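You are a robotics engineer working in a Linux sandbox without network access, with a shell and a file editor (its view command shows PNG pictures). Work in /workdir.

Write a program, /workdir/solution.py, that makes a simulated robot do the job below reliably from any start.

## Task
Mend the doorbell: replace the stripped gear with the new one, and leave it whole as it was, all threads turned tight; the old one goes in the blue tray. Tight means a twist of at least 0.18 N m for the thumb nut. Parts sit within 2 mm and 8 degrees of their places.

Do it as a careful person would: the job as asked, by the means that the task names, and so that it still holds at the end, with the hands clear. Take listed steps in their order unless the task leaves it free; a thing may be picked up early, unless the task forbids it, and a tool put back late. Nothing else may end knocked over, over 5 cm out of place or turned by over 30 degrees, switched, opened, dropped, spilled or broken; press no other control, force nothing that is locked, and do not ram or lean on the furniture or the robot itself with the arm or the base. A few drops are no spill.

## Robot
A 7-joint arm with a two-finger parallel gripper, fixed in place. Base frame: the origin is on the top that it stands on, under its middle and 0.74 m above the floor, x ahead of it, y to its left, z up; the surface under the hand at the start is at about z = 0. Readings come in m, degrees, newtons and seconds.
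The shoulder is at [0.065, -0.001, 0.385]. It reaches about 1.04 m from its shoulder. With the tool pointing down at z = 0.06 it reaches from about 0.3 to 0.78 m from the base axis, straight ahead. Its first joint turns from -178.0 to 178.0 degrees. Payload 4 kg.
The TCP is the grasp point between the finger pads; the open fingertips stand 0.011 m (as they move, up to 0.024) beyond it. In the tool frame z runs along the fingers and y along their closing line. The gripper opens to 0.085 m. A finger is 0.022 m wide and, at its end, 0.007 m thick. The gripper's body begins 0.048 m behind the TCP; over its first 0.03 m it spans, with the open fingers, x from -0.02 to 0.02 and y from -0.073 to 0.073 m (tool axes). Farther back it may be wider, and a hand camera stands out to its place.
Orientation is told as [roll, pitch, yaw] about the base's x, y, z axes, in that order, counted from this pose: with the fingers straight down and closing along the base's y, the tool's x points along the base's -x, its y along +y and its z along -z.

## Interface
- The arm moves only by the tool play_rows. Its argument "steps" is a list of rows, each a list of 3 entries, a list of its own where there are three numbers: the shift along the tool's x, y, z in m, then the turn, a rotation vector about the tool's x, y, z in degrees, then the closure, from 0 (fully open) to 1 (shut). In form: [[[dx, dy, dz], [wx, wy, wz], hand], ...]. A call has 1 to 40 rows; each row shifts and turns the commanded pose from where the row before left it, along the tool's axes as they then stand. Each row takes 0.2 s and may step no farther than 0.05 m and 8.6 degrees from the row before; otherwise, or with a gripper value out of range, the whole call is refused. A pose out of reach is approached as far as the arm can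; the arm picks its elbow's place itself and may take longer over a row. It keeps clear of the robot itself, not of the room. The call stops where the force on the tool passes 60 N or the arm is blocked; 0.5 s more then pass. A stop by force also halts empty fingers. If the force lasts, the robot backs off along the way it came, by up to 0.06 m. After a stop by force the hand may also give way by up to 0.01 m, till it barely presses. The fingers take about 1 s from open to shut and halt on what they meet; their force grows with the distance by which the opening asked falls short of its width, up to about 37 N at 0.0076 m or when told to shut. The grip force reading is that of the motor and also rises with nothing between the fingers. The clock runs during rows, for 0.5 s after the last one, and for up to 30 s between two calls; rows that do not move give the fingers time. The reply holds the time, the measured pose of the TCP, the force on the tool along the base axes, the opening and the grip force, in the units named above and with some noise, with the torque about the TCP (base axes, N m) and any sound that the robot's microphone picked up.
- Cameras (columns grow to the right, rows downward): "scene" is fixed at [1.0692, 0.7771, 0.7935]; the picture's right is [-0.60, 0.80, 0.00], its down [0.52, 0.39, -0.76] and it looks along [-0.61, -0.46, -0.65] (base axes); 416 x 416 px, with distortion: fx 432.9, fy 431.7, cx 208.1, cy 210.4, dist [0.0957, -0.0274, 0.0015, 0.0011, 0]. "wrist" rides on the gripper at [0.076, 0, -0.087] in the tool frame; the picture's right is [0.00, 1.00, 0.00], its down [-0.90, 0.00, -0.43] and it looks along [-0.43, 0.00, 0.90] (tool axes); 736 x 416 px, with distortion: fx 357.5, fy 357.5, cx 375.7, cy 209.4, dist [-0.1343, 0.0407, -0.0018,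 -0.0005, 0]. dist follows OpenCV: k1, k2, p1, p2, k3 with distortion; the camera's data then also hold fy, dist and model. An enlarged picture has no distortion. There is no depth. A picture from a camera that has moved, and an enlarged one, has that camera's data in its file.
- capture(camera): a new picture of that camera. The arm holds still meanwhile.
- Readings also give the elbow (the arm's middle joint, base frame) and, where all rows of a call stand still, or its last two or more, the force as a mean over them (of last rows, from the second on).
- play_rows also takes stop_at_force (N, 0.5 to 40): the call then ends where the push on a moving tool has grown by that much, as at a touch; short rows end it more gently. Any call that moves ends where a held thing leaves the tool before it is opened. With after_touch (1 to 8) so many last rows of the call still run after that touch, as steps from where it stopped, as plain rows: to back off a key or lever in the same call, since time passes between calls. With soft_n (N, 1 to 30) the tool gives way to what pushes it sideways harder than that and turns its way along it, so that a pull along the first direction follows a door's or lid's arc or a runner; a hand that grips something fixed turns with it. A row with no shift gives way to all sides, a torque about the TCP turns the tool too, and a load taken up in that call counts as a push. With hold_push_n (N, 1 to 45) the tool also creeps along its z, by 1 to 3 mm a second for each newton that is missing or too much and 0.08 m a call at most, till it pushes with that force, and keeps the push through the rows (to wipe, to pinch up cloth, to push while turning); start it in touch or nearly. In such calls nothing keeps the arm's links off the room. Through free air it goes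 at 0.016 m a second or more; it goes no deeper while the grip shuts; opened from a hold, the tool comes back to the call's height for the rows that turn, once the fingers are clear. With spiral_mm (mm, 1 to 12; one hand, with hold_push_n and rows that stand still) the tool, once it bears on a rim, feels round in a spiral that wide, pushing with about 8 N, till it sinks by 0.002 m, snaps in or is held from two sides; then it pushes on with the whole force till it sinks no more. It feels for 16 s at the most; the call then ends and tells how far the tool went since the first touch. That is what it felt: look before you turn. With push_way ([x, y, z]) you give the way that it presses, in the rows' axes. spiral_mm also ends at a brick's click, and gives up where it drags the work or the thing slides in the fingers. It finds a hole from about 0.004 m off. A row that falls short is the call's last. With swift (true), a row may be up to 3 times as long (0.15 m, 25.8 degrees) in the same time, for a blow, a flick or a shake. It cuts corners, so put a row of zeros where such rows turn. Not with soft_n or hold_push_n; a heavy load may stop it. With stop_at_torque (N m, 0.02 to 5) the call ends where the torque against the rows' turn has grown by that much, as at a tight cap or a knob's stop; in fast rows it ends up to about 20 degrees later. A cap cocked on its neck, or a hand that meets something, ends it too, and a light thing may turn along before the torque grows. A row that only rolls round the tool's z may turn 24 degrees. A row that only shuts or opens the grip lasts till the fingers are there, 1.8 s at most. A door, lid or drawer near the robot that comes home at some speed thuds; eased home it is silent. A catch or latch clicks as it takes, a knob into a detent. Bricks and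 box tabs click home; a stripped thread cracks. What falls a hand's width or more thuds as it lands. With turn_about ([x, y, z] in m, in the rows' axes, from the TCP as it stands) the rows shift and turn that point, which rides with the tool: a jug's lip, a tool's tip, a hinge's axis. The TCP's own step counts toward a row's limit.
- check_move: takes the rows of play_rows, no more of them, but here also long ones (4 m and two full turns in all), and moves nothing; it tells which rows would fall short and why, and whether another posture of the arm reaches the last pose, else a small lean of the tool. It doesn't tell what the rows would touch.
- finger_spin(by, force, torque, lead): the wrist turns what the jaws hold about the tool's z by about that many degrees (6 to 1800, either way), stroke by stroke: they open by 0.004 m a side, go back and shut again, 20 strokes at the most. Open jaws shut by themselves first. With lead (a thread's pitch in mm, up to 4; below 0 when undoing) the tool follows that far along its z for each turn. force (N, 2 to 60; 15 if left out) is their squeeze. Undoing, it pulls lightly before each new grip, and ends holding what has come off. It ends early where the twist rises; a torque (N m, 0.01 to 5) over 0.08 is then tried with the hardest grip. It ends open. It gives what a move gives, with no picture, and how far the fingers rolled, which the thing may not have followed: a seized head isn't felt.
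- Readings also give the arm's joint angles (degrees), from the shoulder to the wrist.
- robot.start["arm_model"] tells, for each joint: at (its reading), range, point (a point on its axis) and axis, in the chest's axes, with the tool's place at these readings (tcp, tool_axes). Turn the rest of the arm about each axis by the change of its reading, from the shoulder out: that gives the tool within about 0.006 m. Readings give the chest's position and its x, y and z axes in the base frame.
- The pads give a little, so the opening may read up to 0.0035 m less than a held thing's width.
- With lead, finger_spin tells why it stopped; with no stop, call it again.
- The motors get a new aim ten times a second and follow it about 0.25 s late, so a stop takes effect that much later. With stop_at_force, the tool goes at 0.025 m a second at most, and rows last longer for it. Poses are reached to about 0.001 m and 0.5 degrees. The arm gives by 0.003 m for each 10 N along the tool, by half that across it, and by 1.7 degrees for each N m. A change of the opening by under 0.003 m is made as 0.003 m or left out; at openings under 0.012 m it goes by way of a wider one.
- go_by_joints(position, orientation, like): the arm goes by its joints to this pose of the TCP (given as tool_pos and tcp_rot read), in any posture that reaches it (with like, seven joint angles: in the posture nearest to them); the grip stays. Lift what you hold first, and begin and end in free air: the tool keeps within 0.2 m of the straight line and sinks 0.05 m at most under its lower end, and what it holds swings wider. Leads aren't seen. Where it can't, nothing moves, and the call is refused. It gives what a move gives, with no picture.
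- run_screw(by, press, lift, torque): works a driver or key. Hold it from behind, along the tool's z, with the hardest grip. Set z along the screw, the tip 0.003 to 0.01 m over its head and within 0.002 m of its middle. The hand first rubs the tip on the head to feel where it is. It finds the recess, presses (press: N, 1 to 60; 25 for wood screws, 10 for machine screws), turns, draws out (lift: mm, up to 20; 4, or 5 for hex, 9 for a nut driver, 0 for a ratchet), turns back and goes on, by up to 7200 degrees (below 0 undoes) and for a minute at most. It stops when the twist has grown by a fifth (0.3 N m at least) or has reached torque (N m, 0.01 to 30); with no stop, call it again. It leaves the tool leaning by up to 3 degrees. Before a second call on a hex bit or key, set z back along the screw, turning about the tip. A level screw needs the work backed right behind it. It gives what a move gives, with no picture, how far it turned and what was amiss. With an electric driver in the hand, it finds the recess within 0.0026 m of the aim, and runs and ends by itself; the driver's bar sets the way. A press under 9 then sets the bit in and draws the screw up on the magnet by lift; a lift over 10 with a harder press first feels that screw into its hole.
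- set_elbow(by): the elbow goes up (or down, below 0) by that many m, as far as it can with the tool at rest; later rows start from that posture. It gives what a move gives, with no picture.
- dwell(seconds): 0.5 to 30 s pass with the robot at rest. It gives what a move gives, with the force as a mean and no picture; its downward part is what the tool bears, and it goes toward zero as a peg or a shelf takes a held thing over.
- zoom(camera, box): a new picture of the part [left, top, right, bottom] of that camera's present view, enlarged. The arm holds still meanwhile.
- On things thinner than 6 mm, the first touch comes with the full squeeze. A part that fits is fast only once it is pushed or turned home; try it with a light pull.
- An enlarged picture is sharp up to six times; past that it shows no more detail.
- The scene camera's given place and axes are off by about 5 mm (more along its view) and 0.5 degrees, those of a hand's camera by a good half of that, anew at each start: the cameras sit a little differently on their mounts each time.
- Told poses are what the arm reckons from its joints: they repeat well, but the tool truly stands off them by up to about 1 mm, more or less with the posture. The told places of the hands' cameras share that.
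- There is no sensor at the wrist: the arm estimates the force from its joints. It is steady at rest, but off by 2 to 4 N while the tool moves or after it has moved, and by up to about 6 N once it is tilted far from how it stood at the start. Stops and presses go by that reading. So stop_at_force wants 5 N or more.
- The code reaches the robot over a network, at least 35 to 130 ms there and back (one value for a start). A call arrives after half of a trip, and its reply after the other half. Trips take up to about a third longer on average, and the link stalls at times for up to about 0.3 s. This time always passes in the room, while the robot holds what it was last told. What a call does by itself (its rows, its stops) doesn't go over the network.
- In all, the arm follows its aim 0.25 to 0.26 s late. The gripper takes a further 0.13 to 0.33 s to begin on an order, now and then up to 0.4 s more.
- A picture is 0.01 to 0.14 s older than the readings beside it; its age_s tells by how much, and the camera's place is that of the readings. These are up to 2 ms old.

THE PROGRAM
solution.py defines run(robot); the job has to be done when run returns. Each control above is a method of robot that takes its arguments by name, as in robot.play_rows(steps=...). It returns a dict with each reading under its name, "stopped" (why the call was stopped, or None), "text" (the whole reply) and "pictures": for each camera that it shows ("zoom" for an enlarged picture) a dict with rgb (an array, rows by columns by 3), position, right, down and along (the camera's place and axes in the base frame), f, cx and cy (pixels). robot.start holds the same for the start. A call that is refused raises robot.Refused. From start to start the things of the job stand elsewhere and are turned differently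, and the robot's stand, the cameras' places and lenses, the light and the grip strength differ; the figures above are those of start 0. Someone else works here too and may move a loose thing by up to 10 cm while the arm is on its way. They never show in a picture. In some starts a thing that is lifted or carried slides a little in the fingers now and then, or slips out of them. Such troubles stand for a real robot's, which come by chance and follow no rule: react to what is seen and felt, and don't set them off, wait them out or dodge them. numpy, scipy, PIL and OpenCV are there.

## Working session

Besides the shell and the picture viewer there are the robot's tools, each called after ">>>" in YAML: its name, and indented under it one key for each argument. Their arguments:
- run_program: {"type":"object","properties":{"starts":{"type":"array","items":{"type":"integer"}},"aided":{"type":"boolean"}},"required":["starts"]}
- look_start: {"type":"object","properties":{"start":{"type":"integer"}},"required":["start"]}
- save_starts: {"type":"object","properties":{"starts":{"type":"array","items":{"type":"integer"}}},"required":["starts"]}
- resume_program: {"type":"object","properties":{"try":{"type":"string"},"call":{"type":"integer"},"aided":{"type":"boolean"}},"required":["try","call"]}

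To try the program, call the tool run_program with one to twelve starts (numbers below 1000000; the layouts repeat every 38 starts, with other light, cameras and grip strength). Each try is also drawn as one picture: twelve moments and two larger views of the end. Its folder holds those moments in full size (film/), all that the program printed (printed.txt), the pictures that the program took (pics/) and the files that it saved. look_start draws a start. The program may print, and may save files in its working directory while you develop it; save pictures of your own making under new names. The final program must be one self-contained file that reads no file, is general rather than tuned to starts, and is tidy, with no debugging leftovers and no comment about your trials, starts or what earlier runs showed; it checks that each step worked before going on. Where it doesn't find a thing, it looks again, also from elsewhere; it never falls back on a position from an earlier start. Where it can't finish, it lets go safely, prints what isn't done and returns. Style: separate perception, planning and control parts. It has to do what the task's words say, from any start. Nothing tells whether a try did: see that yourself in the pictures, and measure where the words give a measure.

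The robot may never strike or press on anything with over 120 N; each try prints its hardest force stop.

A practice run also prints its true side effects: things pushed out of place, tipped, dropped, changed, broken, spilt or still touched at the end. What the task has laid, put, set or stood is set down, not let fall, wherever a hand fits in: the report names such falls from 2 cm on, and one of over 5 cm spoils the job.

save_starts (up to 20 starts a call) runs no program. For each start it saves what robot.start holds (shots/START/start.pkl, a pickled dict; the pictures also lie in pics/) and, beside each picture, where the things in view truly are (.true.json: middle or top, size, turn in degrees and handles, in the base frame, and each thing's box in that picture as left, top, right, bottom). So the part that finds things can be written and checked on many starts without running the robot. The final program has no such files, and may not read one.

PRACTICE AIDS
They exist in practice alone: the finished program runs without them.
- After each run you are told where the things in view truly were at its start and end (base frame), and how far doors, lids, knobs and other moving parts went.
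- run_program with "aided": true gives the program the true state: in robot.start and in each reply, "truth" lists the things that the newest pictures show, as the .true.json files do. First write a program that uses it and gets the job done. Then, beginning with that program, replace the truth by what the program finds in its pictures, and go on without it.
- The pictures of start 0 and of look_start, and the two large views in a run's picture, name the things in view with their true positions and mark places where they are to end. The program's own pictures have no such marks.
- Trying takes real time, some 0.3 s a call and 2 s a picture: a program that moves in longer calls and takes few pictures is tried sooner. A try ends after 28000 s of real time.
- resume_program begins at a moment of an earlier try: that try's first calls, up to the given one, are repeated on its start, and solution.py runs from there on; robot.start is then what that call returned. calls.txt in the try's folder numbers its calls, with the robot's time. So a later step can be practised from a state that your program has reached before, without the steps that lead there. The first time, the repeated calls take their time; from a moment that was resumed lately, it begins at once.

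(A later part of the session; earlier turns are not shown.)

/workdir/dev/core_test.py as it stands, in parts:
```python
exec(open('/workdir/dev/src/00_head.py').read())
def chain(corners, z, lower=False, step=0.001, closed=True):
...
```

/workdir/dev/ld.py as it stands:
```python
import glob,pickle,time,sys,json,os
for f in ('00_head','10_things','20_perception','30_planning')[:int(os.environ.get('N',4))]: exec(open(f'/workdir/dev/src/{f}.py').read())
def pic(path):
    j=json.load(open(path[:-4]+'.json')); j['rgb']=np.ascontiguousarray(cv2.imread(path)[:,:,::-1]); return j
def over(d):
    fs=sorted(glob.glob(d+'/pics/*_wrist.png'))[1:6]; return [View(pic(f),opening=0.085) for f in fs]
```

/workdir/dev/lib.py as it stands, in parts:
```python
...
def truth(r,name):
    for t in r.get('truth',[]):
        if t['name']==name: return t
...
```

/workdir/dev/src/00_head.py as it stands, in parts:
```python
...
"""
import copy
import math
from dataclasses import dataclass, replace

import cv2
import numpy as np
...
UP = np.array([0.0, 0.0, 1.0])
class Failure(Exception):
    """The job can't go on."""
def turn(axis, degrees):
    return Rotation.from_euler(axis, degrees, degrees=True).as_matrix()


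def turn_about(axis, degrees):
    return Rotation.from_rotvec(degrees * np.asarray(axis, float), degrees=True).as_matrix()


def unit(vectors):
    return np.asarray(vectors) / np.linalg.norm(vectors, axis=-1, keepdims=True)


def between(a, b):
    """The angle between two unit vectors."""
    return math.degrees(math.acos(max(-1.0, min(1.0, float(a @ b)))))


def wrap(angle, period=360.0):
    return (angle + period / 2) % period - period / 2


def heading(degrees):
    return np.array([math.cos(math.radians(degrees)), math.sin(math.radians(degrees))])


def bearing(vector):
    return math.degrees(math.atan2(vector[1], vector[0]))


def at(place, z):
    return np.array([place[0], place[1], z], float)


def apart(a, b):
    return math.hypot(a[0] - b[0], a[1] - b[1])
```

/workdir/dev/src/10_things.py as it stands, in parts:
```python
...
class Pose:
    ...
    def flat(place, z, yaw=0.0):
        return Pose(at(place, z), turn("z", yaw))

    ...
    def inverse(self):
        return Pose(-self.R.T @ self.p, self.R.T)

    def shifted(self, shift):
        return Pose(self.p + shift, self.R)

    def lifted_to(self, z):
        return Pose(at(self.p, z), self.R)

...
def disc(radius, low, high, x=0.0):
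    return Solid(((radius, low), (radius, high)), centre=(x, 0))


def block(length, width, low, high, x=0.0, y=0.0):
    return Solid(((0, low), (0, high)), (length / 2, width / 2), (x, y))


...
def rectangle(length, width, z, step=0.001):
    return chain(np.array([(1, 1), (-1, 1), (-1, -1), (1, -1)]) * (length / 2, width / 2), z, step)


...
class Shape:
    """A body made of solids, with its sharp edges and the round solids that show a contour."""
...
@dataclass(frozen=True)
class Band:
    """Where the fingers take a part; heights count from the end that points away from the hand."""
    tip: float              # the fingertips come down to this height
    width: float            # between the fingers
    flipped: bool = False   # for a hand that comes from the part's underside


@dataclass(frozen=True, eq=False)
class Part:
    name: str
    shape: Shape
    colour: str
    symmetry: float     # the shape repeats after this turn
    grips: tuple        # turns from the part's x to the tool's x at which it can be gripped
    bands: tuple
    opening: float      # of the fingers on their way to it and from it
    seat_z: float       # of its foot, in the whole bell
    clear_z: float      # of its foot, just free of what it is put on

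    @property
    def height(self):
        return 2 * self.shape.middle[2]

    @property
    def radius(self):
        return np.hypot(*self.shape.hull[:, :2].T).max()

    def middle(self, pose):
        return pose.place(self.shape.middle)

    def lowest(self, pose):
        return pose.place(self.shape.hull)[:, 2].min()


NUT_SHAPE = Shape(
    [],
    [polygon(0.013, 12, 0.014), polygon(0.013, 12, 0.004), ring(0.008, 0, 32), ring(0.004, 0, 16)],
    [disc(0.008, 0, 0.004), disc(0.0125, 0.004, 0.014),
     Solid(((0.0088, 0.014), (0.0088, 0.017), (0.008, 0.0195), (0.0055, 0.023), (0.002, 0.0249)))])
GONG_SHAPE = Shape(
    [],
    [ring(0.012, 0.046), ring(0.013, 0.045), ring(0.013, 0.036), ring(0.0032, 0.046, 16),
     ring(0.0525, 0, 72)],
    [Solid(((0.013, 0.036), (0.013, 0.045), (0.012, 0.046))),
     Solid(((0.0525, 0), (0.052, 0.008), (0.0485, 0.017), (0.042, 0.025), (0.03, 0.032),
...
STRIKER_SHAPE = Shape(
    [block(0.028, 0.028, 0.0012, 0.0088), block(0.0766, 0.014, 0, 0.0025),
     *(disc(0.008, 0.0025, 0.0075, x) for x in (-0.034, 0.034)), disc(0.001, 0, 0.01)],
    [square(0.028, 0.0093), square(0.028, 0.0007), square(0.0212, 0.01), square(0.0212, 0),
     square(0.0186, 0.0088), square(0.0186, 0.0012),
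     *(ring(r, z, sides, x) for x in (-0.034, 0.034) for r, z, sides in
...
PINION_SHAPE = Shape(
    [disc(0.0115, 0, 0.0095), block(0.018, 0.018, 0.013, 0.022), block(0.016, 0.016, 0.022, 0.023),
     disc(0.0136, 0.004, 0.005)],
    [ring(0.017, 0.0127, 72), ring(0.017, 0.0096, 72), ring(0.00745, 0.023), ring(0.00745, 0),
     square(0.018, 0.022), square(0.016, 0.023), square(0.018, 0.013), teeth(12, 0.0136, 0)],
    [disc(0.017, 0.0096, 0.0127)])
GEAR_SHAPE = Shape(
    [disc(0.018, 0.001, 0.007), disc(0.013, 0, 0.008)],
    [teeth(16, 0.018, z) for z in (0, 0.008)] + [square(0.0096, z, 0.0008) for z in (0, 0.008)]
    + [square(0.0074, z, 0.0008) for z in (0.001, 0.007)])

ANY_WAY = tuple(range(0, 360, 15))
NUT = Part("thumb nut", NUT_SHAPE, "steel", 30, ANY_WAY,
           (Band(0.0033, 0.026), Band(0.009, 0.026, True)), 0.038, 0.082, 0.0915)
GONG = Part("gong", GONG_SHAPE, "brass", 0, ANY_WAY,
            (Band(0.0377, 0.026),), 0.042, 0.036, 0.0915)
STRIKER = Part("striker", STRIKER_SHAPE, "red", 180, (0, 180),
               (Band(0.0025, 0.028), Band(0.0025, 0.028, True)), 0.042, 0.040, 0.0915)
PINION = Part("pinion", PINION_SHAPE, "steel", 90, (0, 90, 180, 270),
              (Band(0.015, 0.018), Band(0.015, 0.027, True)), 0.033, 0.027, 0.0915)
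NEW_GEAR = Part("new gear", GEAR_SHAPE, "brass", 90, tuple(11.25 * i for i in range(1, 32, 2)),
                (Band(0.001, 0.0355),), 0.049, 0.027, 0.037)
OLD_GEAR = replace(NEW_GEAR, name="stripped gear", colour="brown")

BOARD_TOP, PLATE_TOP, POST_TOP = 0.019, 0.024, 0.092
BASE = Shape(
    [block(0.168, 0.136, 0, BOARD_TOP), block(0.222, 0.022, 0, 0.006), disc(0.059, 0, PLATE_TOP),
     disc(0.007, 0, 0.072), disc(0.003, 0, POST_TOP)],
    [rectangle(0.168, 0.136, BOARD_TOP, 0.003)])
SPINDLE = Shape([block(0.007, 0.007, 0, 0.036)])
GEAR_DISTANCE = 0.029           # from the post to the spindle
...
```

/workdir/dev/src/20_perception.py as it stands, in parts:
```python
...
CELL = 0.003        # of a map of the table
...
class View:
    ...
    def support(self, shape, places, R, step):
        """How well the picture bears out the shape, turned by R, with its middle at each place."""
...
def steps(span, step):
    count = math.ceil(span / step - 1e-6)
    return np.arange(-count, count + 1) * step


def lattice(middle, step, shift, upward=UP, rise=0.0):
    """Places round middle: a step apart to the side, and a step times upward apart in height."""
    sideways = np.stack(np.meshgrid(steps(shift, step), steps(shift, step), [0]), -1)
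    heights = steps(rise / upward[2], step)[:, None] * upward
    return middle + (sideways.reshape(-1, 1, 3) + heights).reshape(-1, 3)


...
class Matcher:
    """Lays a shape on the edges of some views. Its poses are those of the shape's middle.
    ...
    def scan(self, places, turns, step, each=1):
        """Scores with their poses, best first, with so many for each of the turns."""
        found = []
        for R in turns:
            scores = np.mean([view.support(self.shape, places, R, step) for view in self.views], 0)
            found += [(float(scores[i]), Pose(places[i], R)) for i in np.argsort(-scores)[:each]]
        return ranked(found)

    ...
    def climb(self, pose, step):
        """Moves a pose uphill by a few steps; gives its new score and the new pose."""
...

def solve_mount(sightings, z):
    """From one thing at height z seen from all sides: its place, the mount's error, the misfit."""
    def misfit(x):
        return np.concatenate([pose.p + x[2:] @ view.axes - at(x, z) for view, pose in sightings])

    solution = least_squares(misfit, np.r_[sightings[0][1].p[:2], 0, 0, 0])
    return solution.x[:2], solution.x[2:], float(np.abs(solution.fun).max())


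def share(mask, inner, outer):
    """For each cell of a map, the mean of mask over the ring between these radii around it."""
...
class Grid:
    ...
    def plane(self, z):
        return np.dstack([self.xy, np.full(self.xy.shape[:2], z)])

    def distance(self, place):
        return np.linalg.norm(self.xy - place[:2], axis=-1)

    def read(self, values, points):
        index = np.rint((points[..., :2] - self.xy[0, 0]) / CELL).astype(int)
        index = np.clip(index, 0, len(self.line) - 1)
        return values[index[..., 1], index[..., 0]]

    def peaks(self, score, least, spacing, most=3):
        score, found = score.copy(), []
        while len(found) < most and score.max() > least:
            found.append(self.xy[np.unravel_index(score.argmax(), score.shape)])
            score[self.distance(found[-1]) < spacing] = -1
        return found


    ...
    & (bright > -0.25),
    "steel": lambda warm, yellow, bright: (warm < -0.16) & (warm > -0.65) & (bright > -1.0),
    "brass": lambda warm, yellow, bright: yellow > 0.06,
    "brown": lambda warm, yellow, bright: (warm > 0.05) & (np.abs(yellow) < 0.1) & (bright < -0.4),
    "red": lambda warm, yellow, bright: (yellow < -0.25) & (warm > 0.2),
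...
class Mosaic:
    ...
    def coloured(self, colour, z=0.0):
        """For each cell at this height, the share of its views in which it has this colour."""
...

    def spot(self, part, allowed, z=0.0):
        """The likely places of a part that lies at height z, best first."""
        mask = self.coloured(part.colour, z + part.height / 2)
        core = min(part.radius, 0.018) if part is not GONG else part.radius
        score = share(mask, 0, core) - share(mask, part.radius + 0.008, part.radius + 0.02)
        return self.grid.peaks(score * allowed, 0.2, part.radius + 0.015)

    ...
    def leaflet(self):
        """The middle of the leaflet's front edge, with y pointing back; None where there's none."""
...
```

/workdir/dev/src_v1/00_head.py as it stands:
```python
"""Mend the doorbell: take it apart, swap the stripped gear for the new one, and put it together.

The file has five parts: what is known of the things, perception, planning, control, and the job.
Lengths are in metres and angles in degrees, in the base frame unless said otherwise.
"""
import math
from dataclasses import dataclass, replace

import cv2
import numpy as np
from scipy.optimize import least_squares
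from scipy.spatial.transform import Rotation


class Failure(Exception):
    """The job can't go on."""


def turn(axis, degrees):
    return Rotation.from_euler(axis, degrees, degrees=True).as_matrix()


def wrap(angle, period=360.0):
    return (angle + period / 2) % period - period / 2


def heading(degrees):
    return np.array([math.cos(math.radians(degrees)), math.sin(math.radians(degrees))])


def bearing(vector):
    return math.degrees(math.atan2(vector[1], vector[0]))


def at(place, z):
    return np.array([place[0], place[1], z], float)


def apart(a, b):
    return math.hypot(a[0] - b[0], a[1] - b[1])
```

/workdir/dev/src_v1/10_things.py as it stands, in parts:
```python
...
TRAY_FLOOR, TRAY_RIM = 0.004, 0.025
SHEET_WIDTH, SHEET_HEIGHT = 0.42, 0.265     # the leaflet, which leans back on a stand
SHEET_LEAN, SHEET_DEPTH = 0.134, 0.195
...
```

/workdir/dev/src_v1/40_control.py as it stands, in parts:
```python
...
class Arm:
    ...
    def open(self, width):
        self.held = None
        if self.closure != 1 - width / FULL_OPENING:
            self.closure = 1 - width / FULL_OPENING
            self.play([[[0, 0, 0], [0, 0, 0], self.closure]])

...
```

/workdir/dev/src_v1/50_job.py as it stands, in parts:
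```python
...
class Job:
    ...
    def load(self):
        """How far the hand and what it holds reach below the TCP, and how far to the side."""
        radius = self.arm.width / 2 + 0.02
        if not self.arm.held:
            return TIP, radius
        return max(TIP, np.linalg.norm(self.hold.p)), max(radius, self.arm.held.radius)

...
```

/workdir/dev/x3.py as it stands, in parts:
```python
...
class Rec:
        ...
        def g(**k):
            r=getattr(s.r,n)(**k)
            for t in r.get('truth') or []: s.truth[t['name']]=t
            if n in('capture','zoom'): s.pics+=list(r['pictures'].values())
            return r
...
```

```bash
cd /workdir && python - <<'E'
import re
p='dev/src/10_things.py'; s=open(p).read()
s=s.replace('''class Band:
    """Where the fingers take a part; heights count from the end that points away from the hand."""
    tip: float              # the fingertips come down to this height
    width: float            # between the fingers
    flipped: bool = False   # for a hand that comes from the part's underside
''','''class Band:
    """Where the fingers can take a part, closing across its axis."""
    z: float            # over the part's foot
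    depth: float        # the fingertips reach this far past it
    width: float
    grips: tuple        # turns from the part's x to the tool's x
''')
s=s.replace('''    grips: tuple        # turns from the part's x to the tool's x at which it can be gripped
    bands: tuple
    opening: float      # of the fingers on their way to it and from it
    seat_z: float       # of its foot, in the whole bell
''','''    bands: tuple        # it is put on the bell by the first; the others serve to shift it
    seat_z: float       # of its foot, in the whole bell
''')
a=s.index('ANY_WAY = '); b=s.index('BOARD_TOP, PLATE_TOP')
s=s[:a]+'''ANY_WAY = tuple(range(0, 360, 15))
TOOTH_GAPS = tuple(11.25 * i for i in range(1, 32, 2))
BY_FLATS = tuple(grip for grip in TOOTH_GAPS if abs(wrap(grip, 90)) < 12)   # of a gear's hole
NUT = Part("thumb nut", NUT_SHAPE, "steel", 30,
           (Band(0.009, 0.0057, 0.025, ANY_WAY[1::2]),), 0.082, 0.0915)
GONG = Part("gong", GONG_SHAPE, "brass", 0, (Band(0.042, 0.0043, 0.026, ANY_WAY),), 0.036, 0.0915)
STRIKER = Part("striker", STRIKER_SHAPE, "red", 180,
               (Band(0.006, 0.0035, 0.028, (0, 180)),), 0.040, 0.0915)
PINION = Part("pinion", PINION_SHAPE, "steel", 90,
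              (Band(0.0185, 0.0035, 0.018, ANY_WAY[::6]), Band(0.0112, 0.005, 0.034, ANY_WAY)),
              0.027, 0.0915)
NEW_GEAR = Part("new gear", GEAR_SHAPE, "brass", 90,
                (Band(0.0045, 0.0035, 0.0355, BY_FLATS), Band(0.0045, 0.0035, 0.0355, TOOTH_GAPS)),
                0.027, 0.037)
OLD_GEAR = replace(NEW_GEAR, name="stripped gear", colour="brown")

'''+s[b:]
s=s.replace('''BASE = Shape(
    [block(0.168, 0.136, 0, BOARD_TOP), block(0.222, 0.022, 0, 0.006), disc(0.059, 0, PLATE_TOP),
     disc(0.007, 0, 0.072), disc(0.003, 0, POST_TOP)],
    [rectangle(0.168, 0.136, BOARD_TOP, 0.003)])
''','''BASE = Shape(
    [block(0.168, 0.136, 0, BOARD_TOP), block(0.222, 0.022, 0, 0.006), disc(0.059, 0, PLATE_TOP)],
    [rectangle(0.168, 0.136, BOARD_TOP, 0.003)])
POST = Shape([disc(0.007, 0, 0.072), disc(0.003, 0, POST_TOP)])
''')
open(p,'w').write(s)
p='dev/src/20_perception.py'; s=open(p).read()
s=s.replace('''(warm < -0.65) & (bright > -1.0)''','XX')
s=s.replace('''"steel": lambda warm, yellow, bright: (warm < -0.16) & (warm > -0.65) & (bright > -1.0),''','''"steel": lambda warm, yellow, bright: (warm < -0.14) & (warm > -0.65) & (bright > -0.42),''')
s=s.replace('''(warm > 0.05) & (np.abs(yellow) < 0.1) & (bright < -0.4),''','''(warm > 0.03) & (np.abs(yellow) < 0.06) & (bright < -0.6),''')
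open(p,'w').write(s)
E
grep -n "raise_elbow" dev/src/*.py; for r in runs/016_start*; do grep -o " j3 [-0-9]*" $r/log.txt | awk '{if($2>M)M=$2; if($2<m)m=$2} END{printf "%s..%s ",m,M}'; done; cat dev/t_plan.py | head -40; ls runs/ | sed 's/_start.*//' | uniq -c | tr '\n' ' '
```

```text
dev/src/40_control.py:128:    def raise_elbow(self):
-56..56 -53..60 -56..10 -64..62 -55..55 -27..54 -64..58 -55..67 -66..58 -62..60 -63..52 -50..53 exec(open('/workdir/dev/ld.py').read())
o=[]
for d in sorted(glob.glob(sys.argv[1])):
    T=pickle.load(open(d+'/truth.pkl','rb')); c=np.array(T['brass gong']['centre'][:2]); views=over(d)
    wood=np.median([table_hues(v,c) for v in views],0); m=Mosaic(views,wood,c,0.45); room=Room(c,m); room.tray,ts=m.tray()
    g=Pose.flat(T['new gear']['centre'],0,T['new gear']['yaw']); room.lying[NEW_GEAR]=g; t0=time.time()
    gr=plan_grasp(room,NEW_GEAR,g,[11.25*k for k in (1,7,9,15,17,23,25,31)]); tl=gr.tool(NEW_GEAR,g)
    im=cv2.cvtColor(np.clip(room.bare*2500+60*(room.open>0),0,255).astype(np.uint8),cv2.COLOR_GRAY2BGR); px=lambda p:tuple(np.rint((p[:2]-m.grid.xy[0,0])/CELL).astype(int).tolist())
    for part in (NUT,GONG,STRIKER,PINION):
        hold=Pose(np.array([0,0,part.grip_z]),np.diag([1.,-1,-1]))
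        try: s=plan_spot(room,part,hold,outward(c))
        except Failure as e: print(e); continue
        room.lying[part]=s; cv2.circle(im,px(s.p),int(part.radius/CELL),(0,0,255),1)
    for p in hand_points(tl,0.049): cv2.circle(im,px(p),0,(255,0,0) if p[2]<0.27 else (255,200,0),-1)
    r=plan_route(room,tool_pose(c,0.13,outward(c)),tl.lifted_to(0.085),0.049,TIP,0.045)
    for a,b in zip(r,r[1:]): cv2.line(im,px(a.p),px(b.p),(0,200,0),1)
    print(d[9:],round(ts,2),gr,round(wrist_turn(tl)),'tall',round(room.hand_gap(tl,0.049),3),len(r),round(max(x.p[2] for x in r),2),round(time.time()-t0,1)); o.append(im[::-1])
while len(o)%4: o.append(o[0]*0)
cv2.imwrite('dev/a.png',np.vstack([np.hstack(o[k:k+4]) for k in range(0,len(o),4)]))
      1 002       1 004       1 005       1 006       1 007       1 008       1 009       1 010       1 011       1 012      12 013      12 014       4 015      12 016       1 017       1 018       1 019       1 020       1 021      12 022 
```

```bash
cd /workdir && cat > dev/src/30_planning.py <<'E'
# ---------------------------------------------------------------------------------------------
# Planning
# ---------------------------------------------------------------------------------------------

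SHOULDER = np.array([0.06, 0.0, 0.385])
UPPER_ARM, FOREARM, HAND_LENGTH = 0.421, 0.314, 0.31
LEAST_STRETCH, FULL_STRETCH = 0.25, 0.708       # from the shoulder to the wrist's middle
WRIST_BEND, WRIST_TURN = 108, 150
TIP = 0.0235            # the fingertips stand this far beyond the TCP
HALF_FINGER = 0.011
SLACK = 0.014           # the fingers pass a part this much wider than they grip it
MOST_TILT = 60
CLUTTER_TOP = 0.03      # taken for the height of whatever the map shows that isn't table
LOOSE_TOP = 0.058       # over any part that lies on the table
HIGH = 0.33             # the hand passes over the leaflet at this height


def tool_pose(place, z, facing, tilt=0.0):
    """The fingers down and the camera on the side of facing, to which the fingers lean by tilt."""
    return Pose(at(place, z), turn("z", facing) @ turn("y", -tilt) @ np.diag([1.0, -1.0, -1.0]))


def tilt_of(tool):
    return 180 - tool.lean


def upright(tool):
    return tool_pose(tool.p, tool.p[2], tool.yaw)


def outward(place):
    return bearing(np.asarray(place)[:2] - SHOULDER[:2])


def wrist_turn(tool):
    return wrap(tool.yaw - outward(tool.p))


def wrist(tool):
    return tool.p - HAND_LENGTH * tool.R[:, 2]


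def in_reach(tool, spare=0.0):
    """Whether the arm gets there with its elbow up."""
    reach = wrist(tool) - SHOULDER
    stretch = np.linalg.norm(reach)
    if not LEAST_STRETCH + spare < stretch < FULL_STRETCH - spare:
        return False
    droop = math.acos((stretch ** 2 + FOREARM ** 2 - UPPER_ARM ** 2) / (2 * stretch * FOREARM))
    forearm = turn_about(unit(np.cross(UP, reach)), math.degrees(droop)) @ unit(reach)
    return (between(forearm, tool.R[:, 2]) < WRIST_BEND and apart(wrist(tool), SHOULDER) > 0.24
            and abs(wrist_turn(tool)) <= WRIST_TURN - tilt_of(tool) / 2)


def nearest_in_reach(place, z):
    """The place nearest to this one over which the upright tool can stand at height z."""
    far = math.sqrt((FULL_STRETCH - 0.02) ** 2 - (z + HAND_LENGTH - SHOULDER[2]) ** 2)
    return SHOULDER[:2] + np.clip(apart(place, SHOULDER), 0.32, far) * heading(outward(place))


def path(a, b, step, angle):
    """Tool poses from after a up to b, at most a step and an angle apart.

    The turn about the vertical goes the way that keeps the wrist within its range.
    """
    swing = wrist_turn(b) - wrist_turn(a) + wrap(outward(b.p) - outward(a.p))
    first = turn("z", -a.yaw) @ a.R
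    bend = Rotation.from_matrix(first.T @ turn("z", -b.yaw) @ b.R).as_rotvec()
    turning = abs(swing) + math.degrees(np.linalg.norm(bend))
    count = max(1, math.ceil(max(np.linalg.norm(b.p - a.p) / step, turning / angle)))
    return [Pose(a.p + t * (b.p - a.p),
                 turn("z", a.yaw + t * swing) @ first @ Rotation.from_rotvec(t * bend).as_matrix())
            for t in np.arange(1, count + 1) / count]


def finger_points(opening):
    """Points on both faces of the fingers, in the tool's frame."""
    z = np.linspace(-0.048, TIP, 10)
    inner = np.full_like(z, opening / 2)
    outer = np.interp(z, (-0.048, -0.025, 0.005, TIP), (0.073, *(opening / 2 + np.array([32, 18, 7]) / 1e3)))
    across = np.interp(z, (-0.025, 0.005), (0.02, HALF_FINGER))
    return np.vstack([np.c_[i * across, j * y, z] for y in (inner, (inner + outer) / 2, outer)
                      for i in (-1, 0, 1) for j in (-1, 1)])


BODY_POINTS = np.array(     # on the gripper's palm and sides, the camera and the wrist
    [(x, y, -0.048) for x in steps(0.02, 0.01) for y in steps(0.07, 0.01)]
    + [(x, y, -0.08) for x in (-0.04, 0.04) for y in steps(0.06, 0.02)]
    + [(x, y, z) for x in (0.055, 0.075, 0.095) for y in steps(0.045, 0.015) for z in (-0.07, -0.11)]
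    + [(*(0.05 * heading(a)), z) for a in range(0, 360, 45) for z in steps(0.14, 0.035) - 0.22])


def hand_points(opening):
    return np.vstack([finger_points(opening), BODY_POINTS])


def arm_points(tool, hand):
    """The hand's points at a pose of the tool, and points under the forearm."""
    forearm = wrist(tool) + np.linspace(0, 0.4, 9)[:, None] * (SHOULDER - wrist(tool))
    return np.vstack([tool.place(hand), forearm - 0.045 * UP])


class Room:
    """What stands on the table: a map of it, and the poses of the things that are known."""

    def __init__(self, base, mosaic):
        self.grid = mosaic.grid
        self.leaflet = mosaic.leaflet()
        self.fixed = {BASE: base, POST: base}
        self.parts = {}     # those that aren't held
        table = mosaic.coloured("table")
        known = (mosaic.coloured("brass") + mosaic.coloured("blue")
                 + (BASE.distance(base.inverse().place(self.grid.plane(0))) < 0.012))
        self.bare = self.distances(table > 0.7)
        self.uncluttered = self.distances(table + known > 0.15)

    @property
    def bell(self):
        return self.fixed[POST].p[:2]

    @staticmethod
    def distances(free):
        """For each cell, how far the nearest one lies that isn't free; specks don't count."""
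        free = cv2.morphologyEx(free.astype(np.uint8), cv2.MORPH_CLOSE, np.ones((3, 3)))
        free = np.pad(free[1:-1, 1:-1], 1)
        return (cv2.distanceTransform(free, cv2.DIST_L2, 5) - 0.5) * CELL

    def bodies(self, but=None):
        yield from self.fixed.items()
        yield from ((part.shape, pose) for part, pose in self.parts.items() if part is not but)

    def ground(self, points):
        """The height of what a part would lie on at these places."""
        z = np.zeros(points.shape[:-1])
        for shape, level in ((TRAY, TRAY_FLOOR), (BASE, BOARD_TOP), (BASE, PLATE_TOP)):
            local = self.fixed[shape].inverse().place(points * (1, 1, 0) + (level - 0.001) * UP)
            z = np.where(shape.distance(local) < 0, level, z)
        return z

    def leaflet_gap(self, points):
        if self.leaflet is None:
            return np.full(points.shape[:-1], 1.0)
        x, y, z = np.moveaxis(self.leaflet.inverse().place(points), -1, 0)
        front = (SHEET_LEAN * z - SHEET_HEIGHT * y) / math.hypot(SHEET_LEAN, SHEET_HEIGHT)
        aside = np.maximum(np.abs(x) - SHEET_WIDTH / 2, 0)
        return np.hypot(aside, np.max([front, y - SHEET_DEPTH, z - SHEET_HEIGHT, 0 * z], axis=0))

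    def gap(self, points, but=None):
        """How far points are from the low things, up to 0.05 m; the table itself doesn't count."""
        clutter = np.hypot(self.grid.read(self.uncluttered, points),
                           np.maximum(points[..., 2] - CLUTTER_TOP, 0))
        gap = np.minimum(clutter, 0.05)
        for shape, pose in self.bodies(but):
            local = pose.inverse().place(points)
            near = np.linalg.norm(local - shape.middle, axis=-1) < shape.radius + 0.05
            if near.any():
                gap[near] = np.minimum(gap[near], shape.distance(local[near]))
        return gap

    def headroom(self, points):
        """How far points have to rise to pass freely over the low things."""
        rise = LOOSE_TOP - points[:, 2].min()
        for shape, pose in self.bodies():
            hull, middle = pose.place(shape.hull), pose.place(shape.middle)
            spread = np.linalg.norm((hull - middle)[:, :2], axis=1).max()
            near = np.linalg.norm((points - middle)[:, :2], axis=1) < max(spread + 0.02, 0.055)
            if near.any():
                rise = max(rise, hull[:, 2].max() + 0.012 - points[near, 2].min())
        return rise

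    def at_rest(self, part, pose):
        """A measured pose, set level where it nearly is, and down on the nearest likely support."""
        middle = part.middle(pose)
        if pose.lean < 7:
            pose = Pose.flat(middle, middle[2] - part.height / 2, pose.yaw)
        lowest = min(pose.place(part.shape.hull), key=lambda point: point[2])
        levels = list(self.ground(np.array([middle, lowest])))
        seat = SPINDLE if part.shape is GEAR_SHAPE else POST
        if seat in self.fixed and apart(middle, self.fixed[seat].p) < 0.006:
            levels.append(part.seat_z)
        sink = min((level - lowest[2] for level in levels), key=abs)
        return pose.shifted(sink * UP) if abs(sink) < 0.005 else pose

    def hiding_places(self, part, mosaic):
        """Where a map shows a part's colour that nothing known accounts for, likeliest first."""
        cells = mosaic.grid.plane(0)
        ground = self.ground(cells)
        on_table = share(mosaic.coloured("table"), part.radius + 0.008, part.radius + 0.03) > 0.2
        allowed = (self.leaflet_gap(cells) > 0) & (on_table | (ground > 0))
        cells[..., 2] = ground + part.height / 2
        for other, pose in self.parts.items():
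            allowed &= other.shape.distance(pose.inverse().place(cells)) > 0.004
        return [at(place, self.ground(at(place, 0)) + part.height / 2)
                for place in mosaic.spot(part, cells[..., 2], allowed)]


def resting_tilt(part, hold):
    """The tool's tilt at which a held part meets a flat top as nearly upright as the hand allows,
    and the lean that the part is left with."""
    swing = math.degrees(math.atan2(hold.R[0, 2], -hold.R[2, 2]))
    for tilt in np.linspace(np.clip(swing, -MOST_TILT, MOST_TILT), 0, 13):
        tool = tool_pose((0, 0), 0, 0, tilt)
        foot = part.lowest(tool @ hold)
        if tool.place(BODY_POINTS)[:, 2].min() > foot + 0.012:
            break
    return tilt, abs(swing - tilt)


def resting_tool(part, hold, place, ground, facing):
    """The tool's pose at which a held part rests on the ground at a place."""
    tool = tool_pose((0, 0), 0, facing, resting_tilt(part, hold)[0])
    pose = tool @ hold
    return tool.shifted(at(place[:2] - part.middle(pose)[:2], ground - part.lowest(pose)))


@dataclass(frozen=True, eq=False)
class Grasp:
    band: Band
    grip: float
    hold: Pose      # of the part in the tool's frame
    plain: bool     # by the part's first band, with the fingers along its axis
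    cost: float

    def tool(self, pose):
        return pose @ self.hold.inverse()


@functools.cache
def grasps(part):
    """All ways to hold a part; those cost less that let it be set upright with a deep grip."""
    found = []
    for rank, band in enumerate(part.bands):
        fingers = np.vstack([finger_points(band.width + extra) for extra in (0.003, SLACK)])
        pads = ((0, band.depth), (0.004, 0.005), (-0.004, 0.005), (0.006, 0.001), (-0.006, 0.001))
        for swing, (x, depth) in itertools.product(range(-170, 180, 10), pads):
            tool = tool_pose((0, 0), band.z, 0, swing) @ Pose(-np.array([x, 0, TIP - depth]), np.eye(3))
            if part.shape.distance(tool.place(fingers)).min() < 0.0004:
                continue
            plain = rank == swing == x == 0
            cost = (5 * (not plain) + resting_tilt(part, tool.inverse())[1] / 2 + abs(swing) / 20
                    + 700 * abs(x))
            found += [Grasp(band, grip, (Pose.flat((0, 0), 0, grip) @ tool).inverse(), plain, cost)
                      for grip in band.grips]
    return found


def plan_grasp(room, part, pose, liked=None, shunned=()):
    """The best grasp of a part where it lies, or None. Tools near the shunned ones come last."""
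    options = []
    for grasp in grasps(part):
        tool = grasp.tool(pose)
        if tilt_of(tool) < MOST_TILT and abs(tool.R[2, 1]) < 0.6:
            cost = (grasp.cost + tilt_of(tool) / 8 + abs(wrist_turn(tool)) / 100
                    + 2 * (liked is not None and grasp.grip != liked)
                    + 12 * sum(np.abs(tool.R - other.R).max() < 0.3 for other in shunned))
            options.append((cost, grasp, tool))
    least, best = math.inf, None
    for cost, grasp, tool in sorted(options, key=lambda option: option[0]):
        if cost >= least:
            break
        back = tool.shifted(-0.08 * tool.R[:, 2])
        if not (in_reach(tool) and in_reach(back)):
            continue
        width = grasp.band.width
        points = arm_points(tool, np.vstack([hand_points(width + SLACK), finger_points(width)]))
        points = np.vstack([points, points - 0.03 * tool.R[:, 2]])
        tall = room.leaflet_gap(points).min()
        if points[:, 2].min() < 0.0005 or tall < 0.006 or room.gap(points, part).min() < 0.0005:
            continue
        side_room = room.gap(points + 0.007 * UP, part).min()
        cost += 300 * max(0.025 - tall, 0) + 1500 * max(0.007 - side_room, 0)
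        if cost < least:
            least, best = cost, grasp
    return best


def plan_spot(room, part, hold, hand, facing, shunned=()):
    """A place on bare table near the bell for a held part, and the way that the tool then faces."""
    cells = room.grid.plane(0.005)
    spare = np.minimum(room.bare - 0.015, room.gap(cells) * 1.5) - max(part.radius - 0.015, 0.015)
    cost = room.grid.distance(room.bell) + 4 * np.maximum(0.03 - spare, 0)
    cost += 2 * np.maximum(0.11 - room.leaflet_gap(cells), 0)
    for place in shunned:
        spare[room.grid.distance(place) < 0.04] = 0
    for place in room.grid.peaks(np.where(spare > 0.004, 2 - cost, 0), 0, 0.015, 400):
        for change in (0, 30, -30, 60, -60, 90, -90, 135, -135, 180):
            tool = resting_tool(part, hold, place, 0, facing + change)
            poses = [tool, tool.shifted(0.08 * UP), upright(tool)]
            if all(in_reach(pose, 0.01) and room.leaflet_gap(arm_points(pose, hand)).min() > 0.03
                   and room.gap(pose.place(hand)).min() > 0.008 for pose in poses):
                return place, facing + change
    raise Failure(f"there is no free place for the {part.name}")


def plan_route(room, start, goal, hand):
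    """Tool poses that lead the hand's points over the low things and round the leaflet to goal."""
    def along(route):
        return [route[0]] + [pose for a, b in zip(route, route[1:]) for pose in path(a, b, 0.02, 15)]

    def leaflet_gap(poses):
        return room.leaflet_gap(np.vstack([arm_points(pose, hand) for pose in poses])).min()

    middle = (start.p + goal.p) / 2
    detours = [[], [upright(goal)], [upright(start)], [upright(start), upright(goal)]]
    detours += [[Pose(middle + at(size * heading(angle), 0), goal.R)]
                for size in (0.06, 0.12, 0.18) for angle in range(0, 360, 45)]
    for detour in detours:
        level = [pose.lifted_to(0) for pose in (start, *detour, goal)]
        z = room.headroom(np.vstack([pose.place(hand) for pose in along(level)]))
        route = [pose.lifted_to(max(z, min(start.p[2], goal.p[2]))) for pose in level]
        route[0], route[-1] = (pose.lifted_to(max(z, pose.p[2])) for pose in (start, goal))
        poses = along(route)
        needed = min(0.025, 0.8 * leaflet_gap([route[0], route[-1]]))
        if all(map(in_reach, poses[1:-1])) and leaflet_gap(poses) >= needed:
            return route + [goal]
    top = HIGH - TIP - min(pose.lifted_to(0).place(hand)[:, 2].min() for pose in (start, goal))
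    return [*(pose.lifted_to(top) for pose in (start, upright(start), upright(goal), goal)), goal]


E
python - <<'E'
p='/workdir/dev/src/00_head.py'; s=open(p).read()
s=s.replace("import copy\nimport math\n","import copy\nimport functools\nimport itertools\nimport math\n"); open(p,'w').write(s)
p='/workdir/dev/src/20_perception.py'; s=open(p).read()
s=s.replace('''    def spot(self, part, allowed, z=0.0):
        """The likely places of a part that lies at height z, best first."""
        mask = self.coloured(part.colour, z + part.height / 2)
''','''    def spot(self, part, z, allowed):
        """The likely places of a part with its middle at height z, best first."""
        mask = self.coloured(part.colour, z)
''')
s=s.replace('''def solve_mount(''','''def base_yaw(views, place):
    """How the bell's board is turned, from views of all of it."""
    matcher = Matcher(views, BASE, UP, False, True, ())
    turns = [turn("z", yaw) for yaw in range(0, 180, 2)]
    _, pose = matcher.scan(lattice(at(place, BASE.middle[2]), 0.002, 0.004), turns, 0.002)[0]
    return matcher.climb(pose, 0.001)[1].yaw


def solve_mount(''')
open(p,'w').write(s)
E
cat > dev/t_tmp.py <<'E'
exec(open('dev/ld.py').read())
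for d in sorted(glob.glob('runs/014_*'))+sorted(glob.glob('runs/016_*')):
    T=pickle.load(open(d+'/truth.pkl','rb')); T=T[0] if isinstance(T,tuple) else T
    c=np.array(T['brass gong']['centre'][:2]); views=over(d); t0=time.time()
    y=base_yaw(views,c); print(d[5:],round(wrap(y-T['brass gong']['yaw'],180),1),round(time.time()-t0,1),end=' | ')
t0=time.time(); print([(p.name,len(grasps(p)),sum(g.plain for g in grasps(p))) for p in (NUT,GONG,STRIKER,PINION,NEW_GEAR)],time.time()-t0)
E
python dev/t_tmp.py
```

```text
014_start0 0.0 0.2 | 014_start1 0.0 0.2 | 014_start10 0.2 0.2 | 014_start11 -0.6 0.2 | 014_start2 0.0 0.2 | 014_start3 -0.4 0.2 | 014_start4 0.2 0.2 | 014_start5 0.4 0.2 | 014_start6 0.2 0.2 | 014_start7 -0.4 0.2 | 014_start8 0.4 0.2 | 014_start9 -0.2 0.2 | 016_start0 0.0 0.2 | 016_start1 0.0 0.2 | 016_start13 -0.4 0.2 | 016_start15 0.6 0.2 | 016_start2 0.0 0.2 | 016_start20 -0.0 0.2 | 016_start24 -0.4 0.2 | 016_start3 -0.4 0.2 | 016_start4 -0.4 0.2 | 016_start5 0.4 0.2 | 016_start7 -0.4 0.2 | 016_start8 0.2 0.2 | [('thumb nut', 2100, 12), ('gong', 744, 24), ('striker', 350, 2), ('pinion', 4348, 4), ('new gear', 4200, 8)] 0.5096580982208252
```

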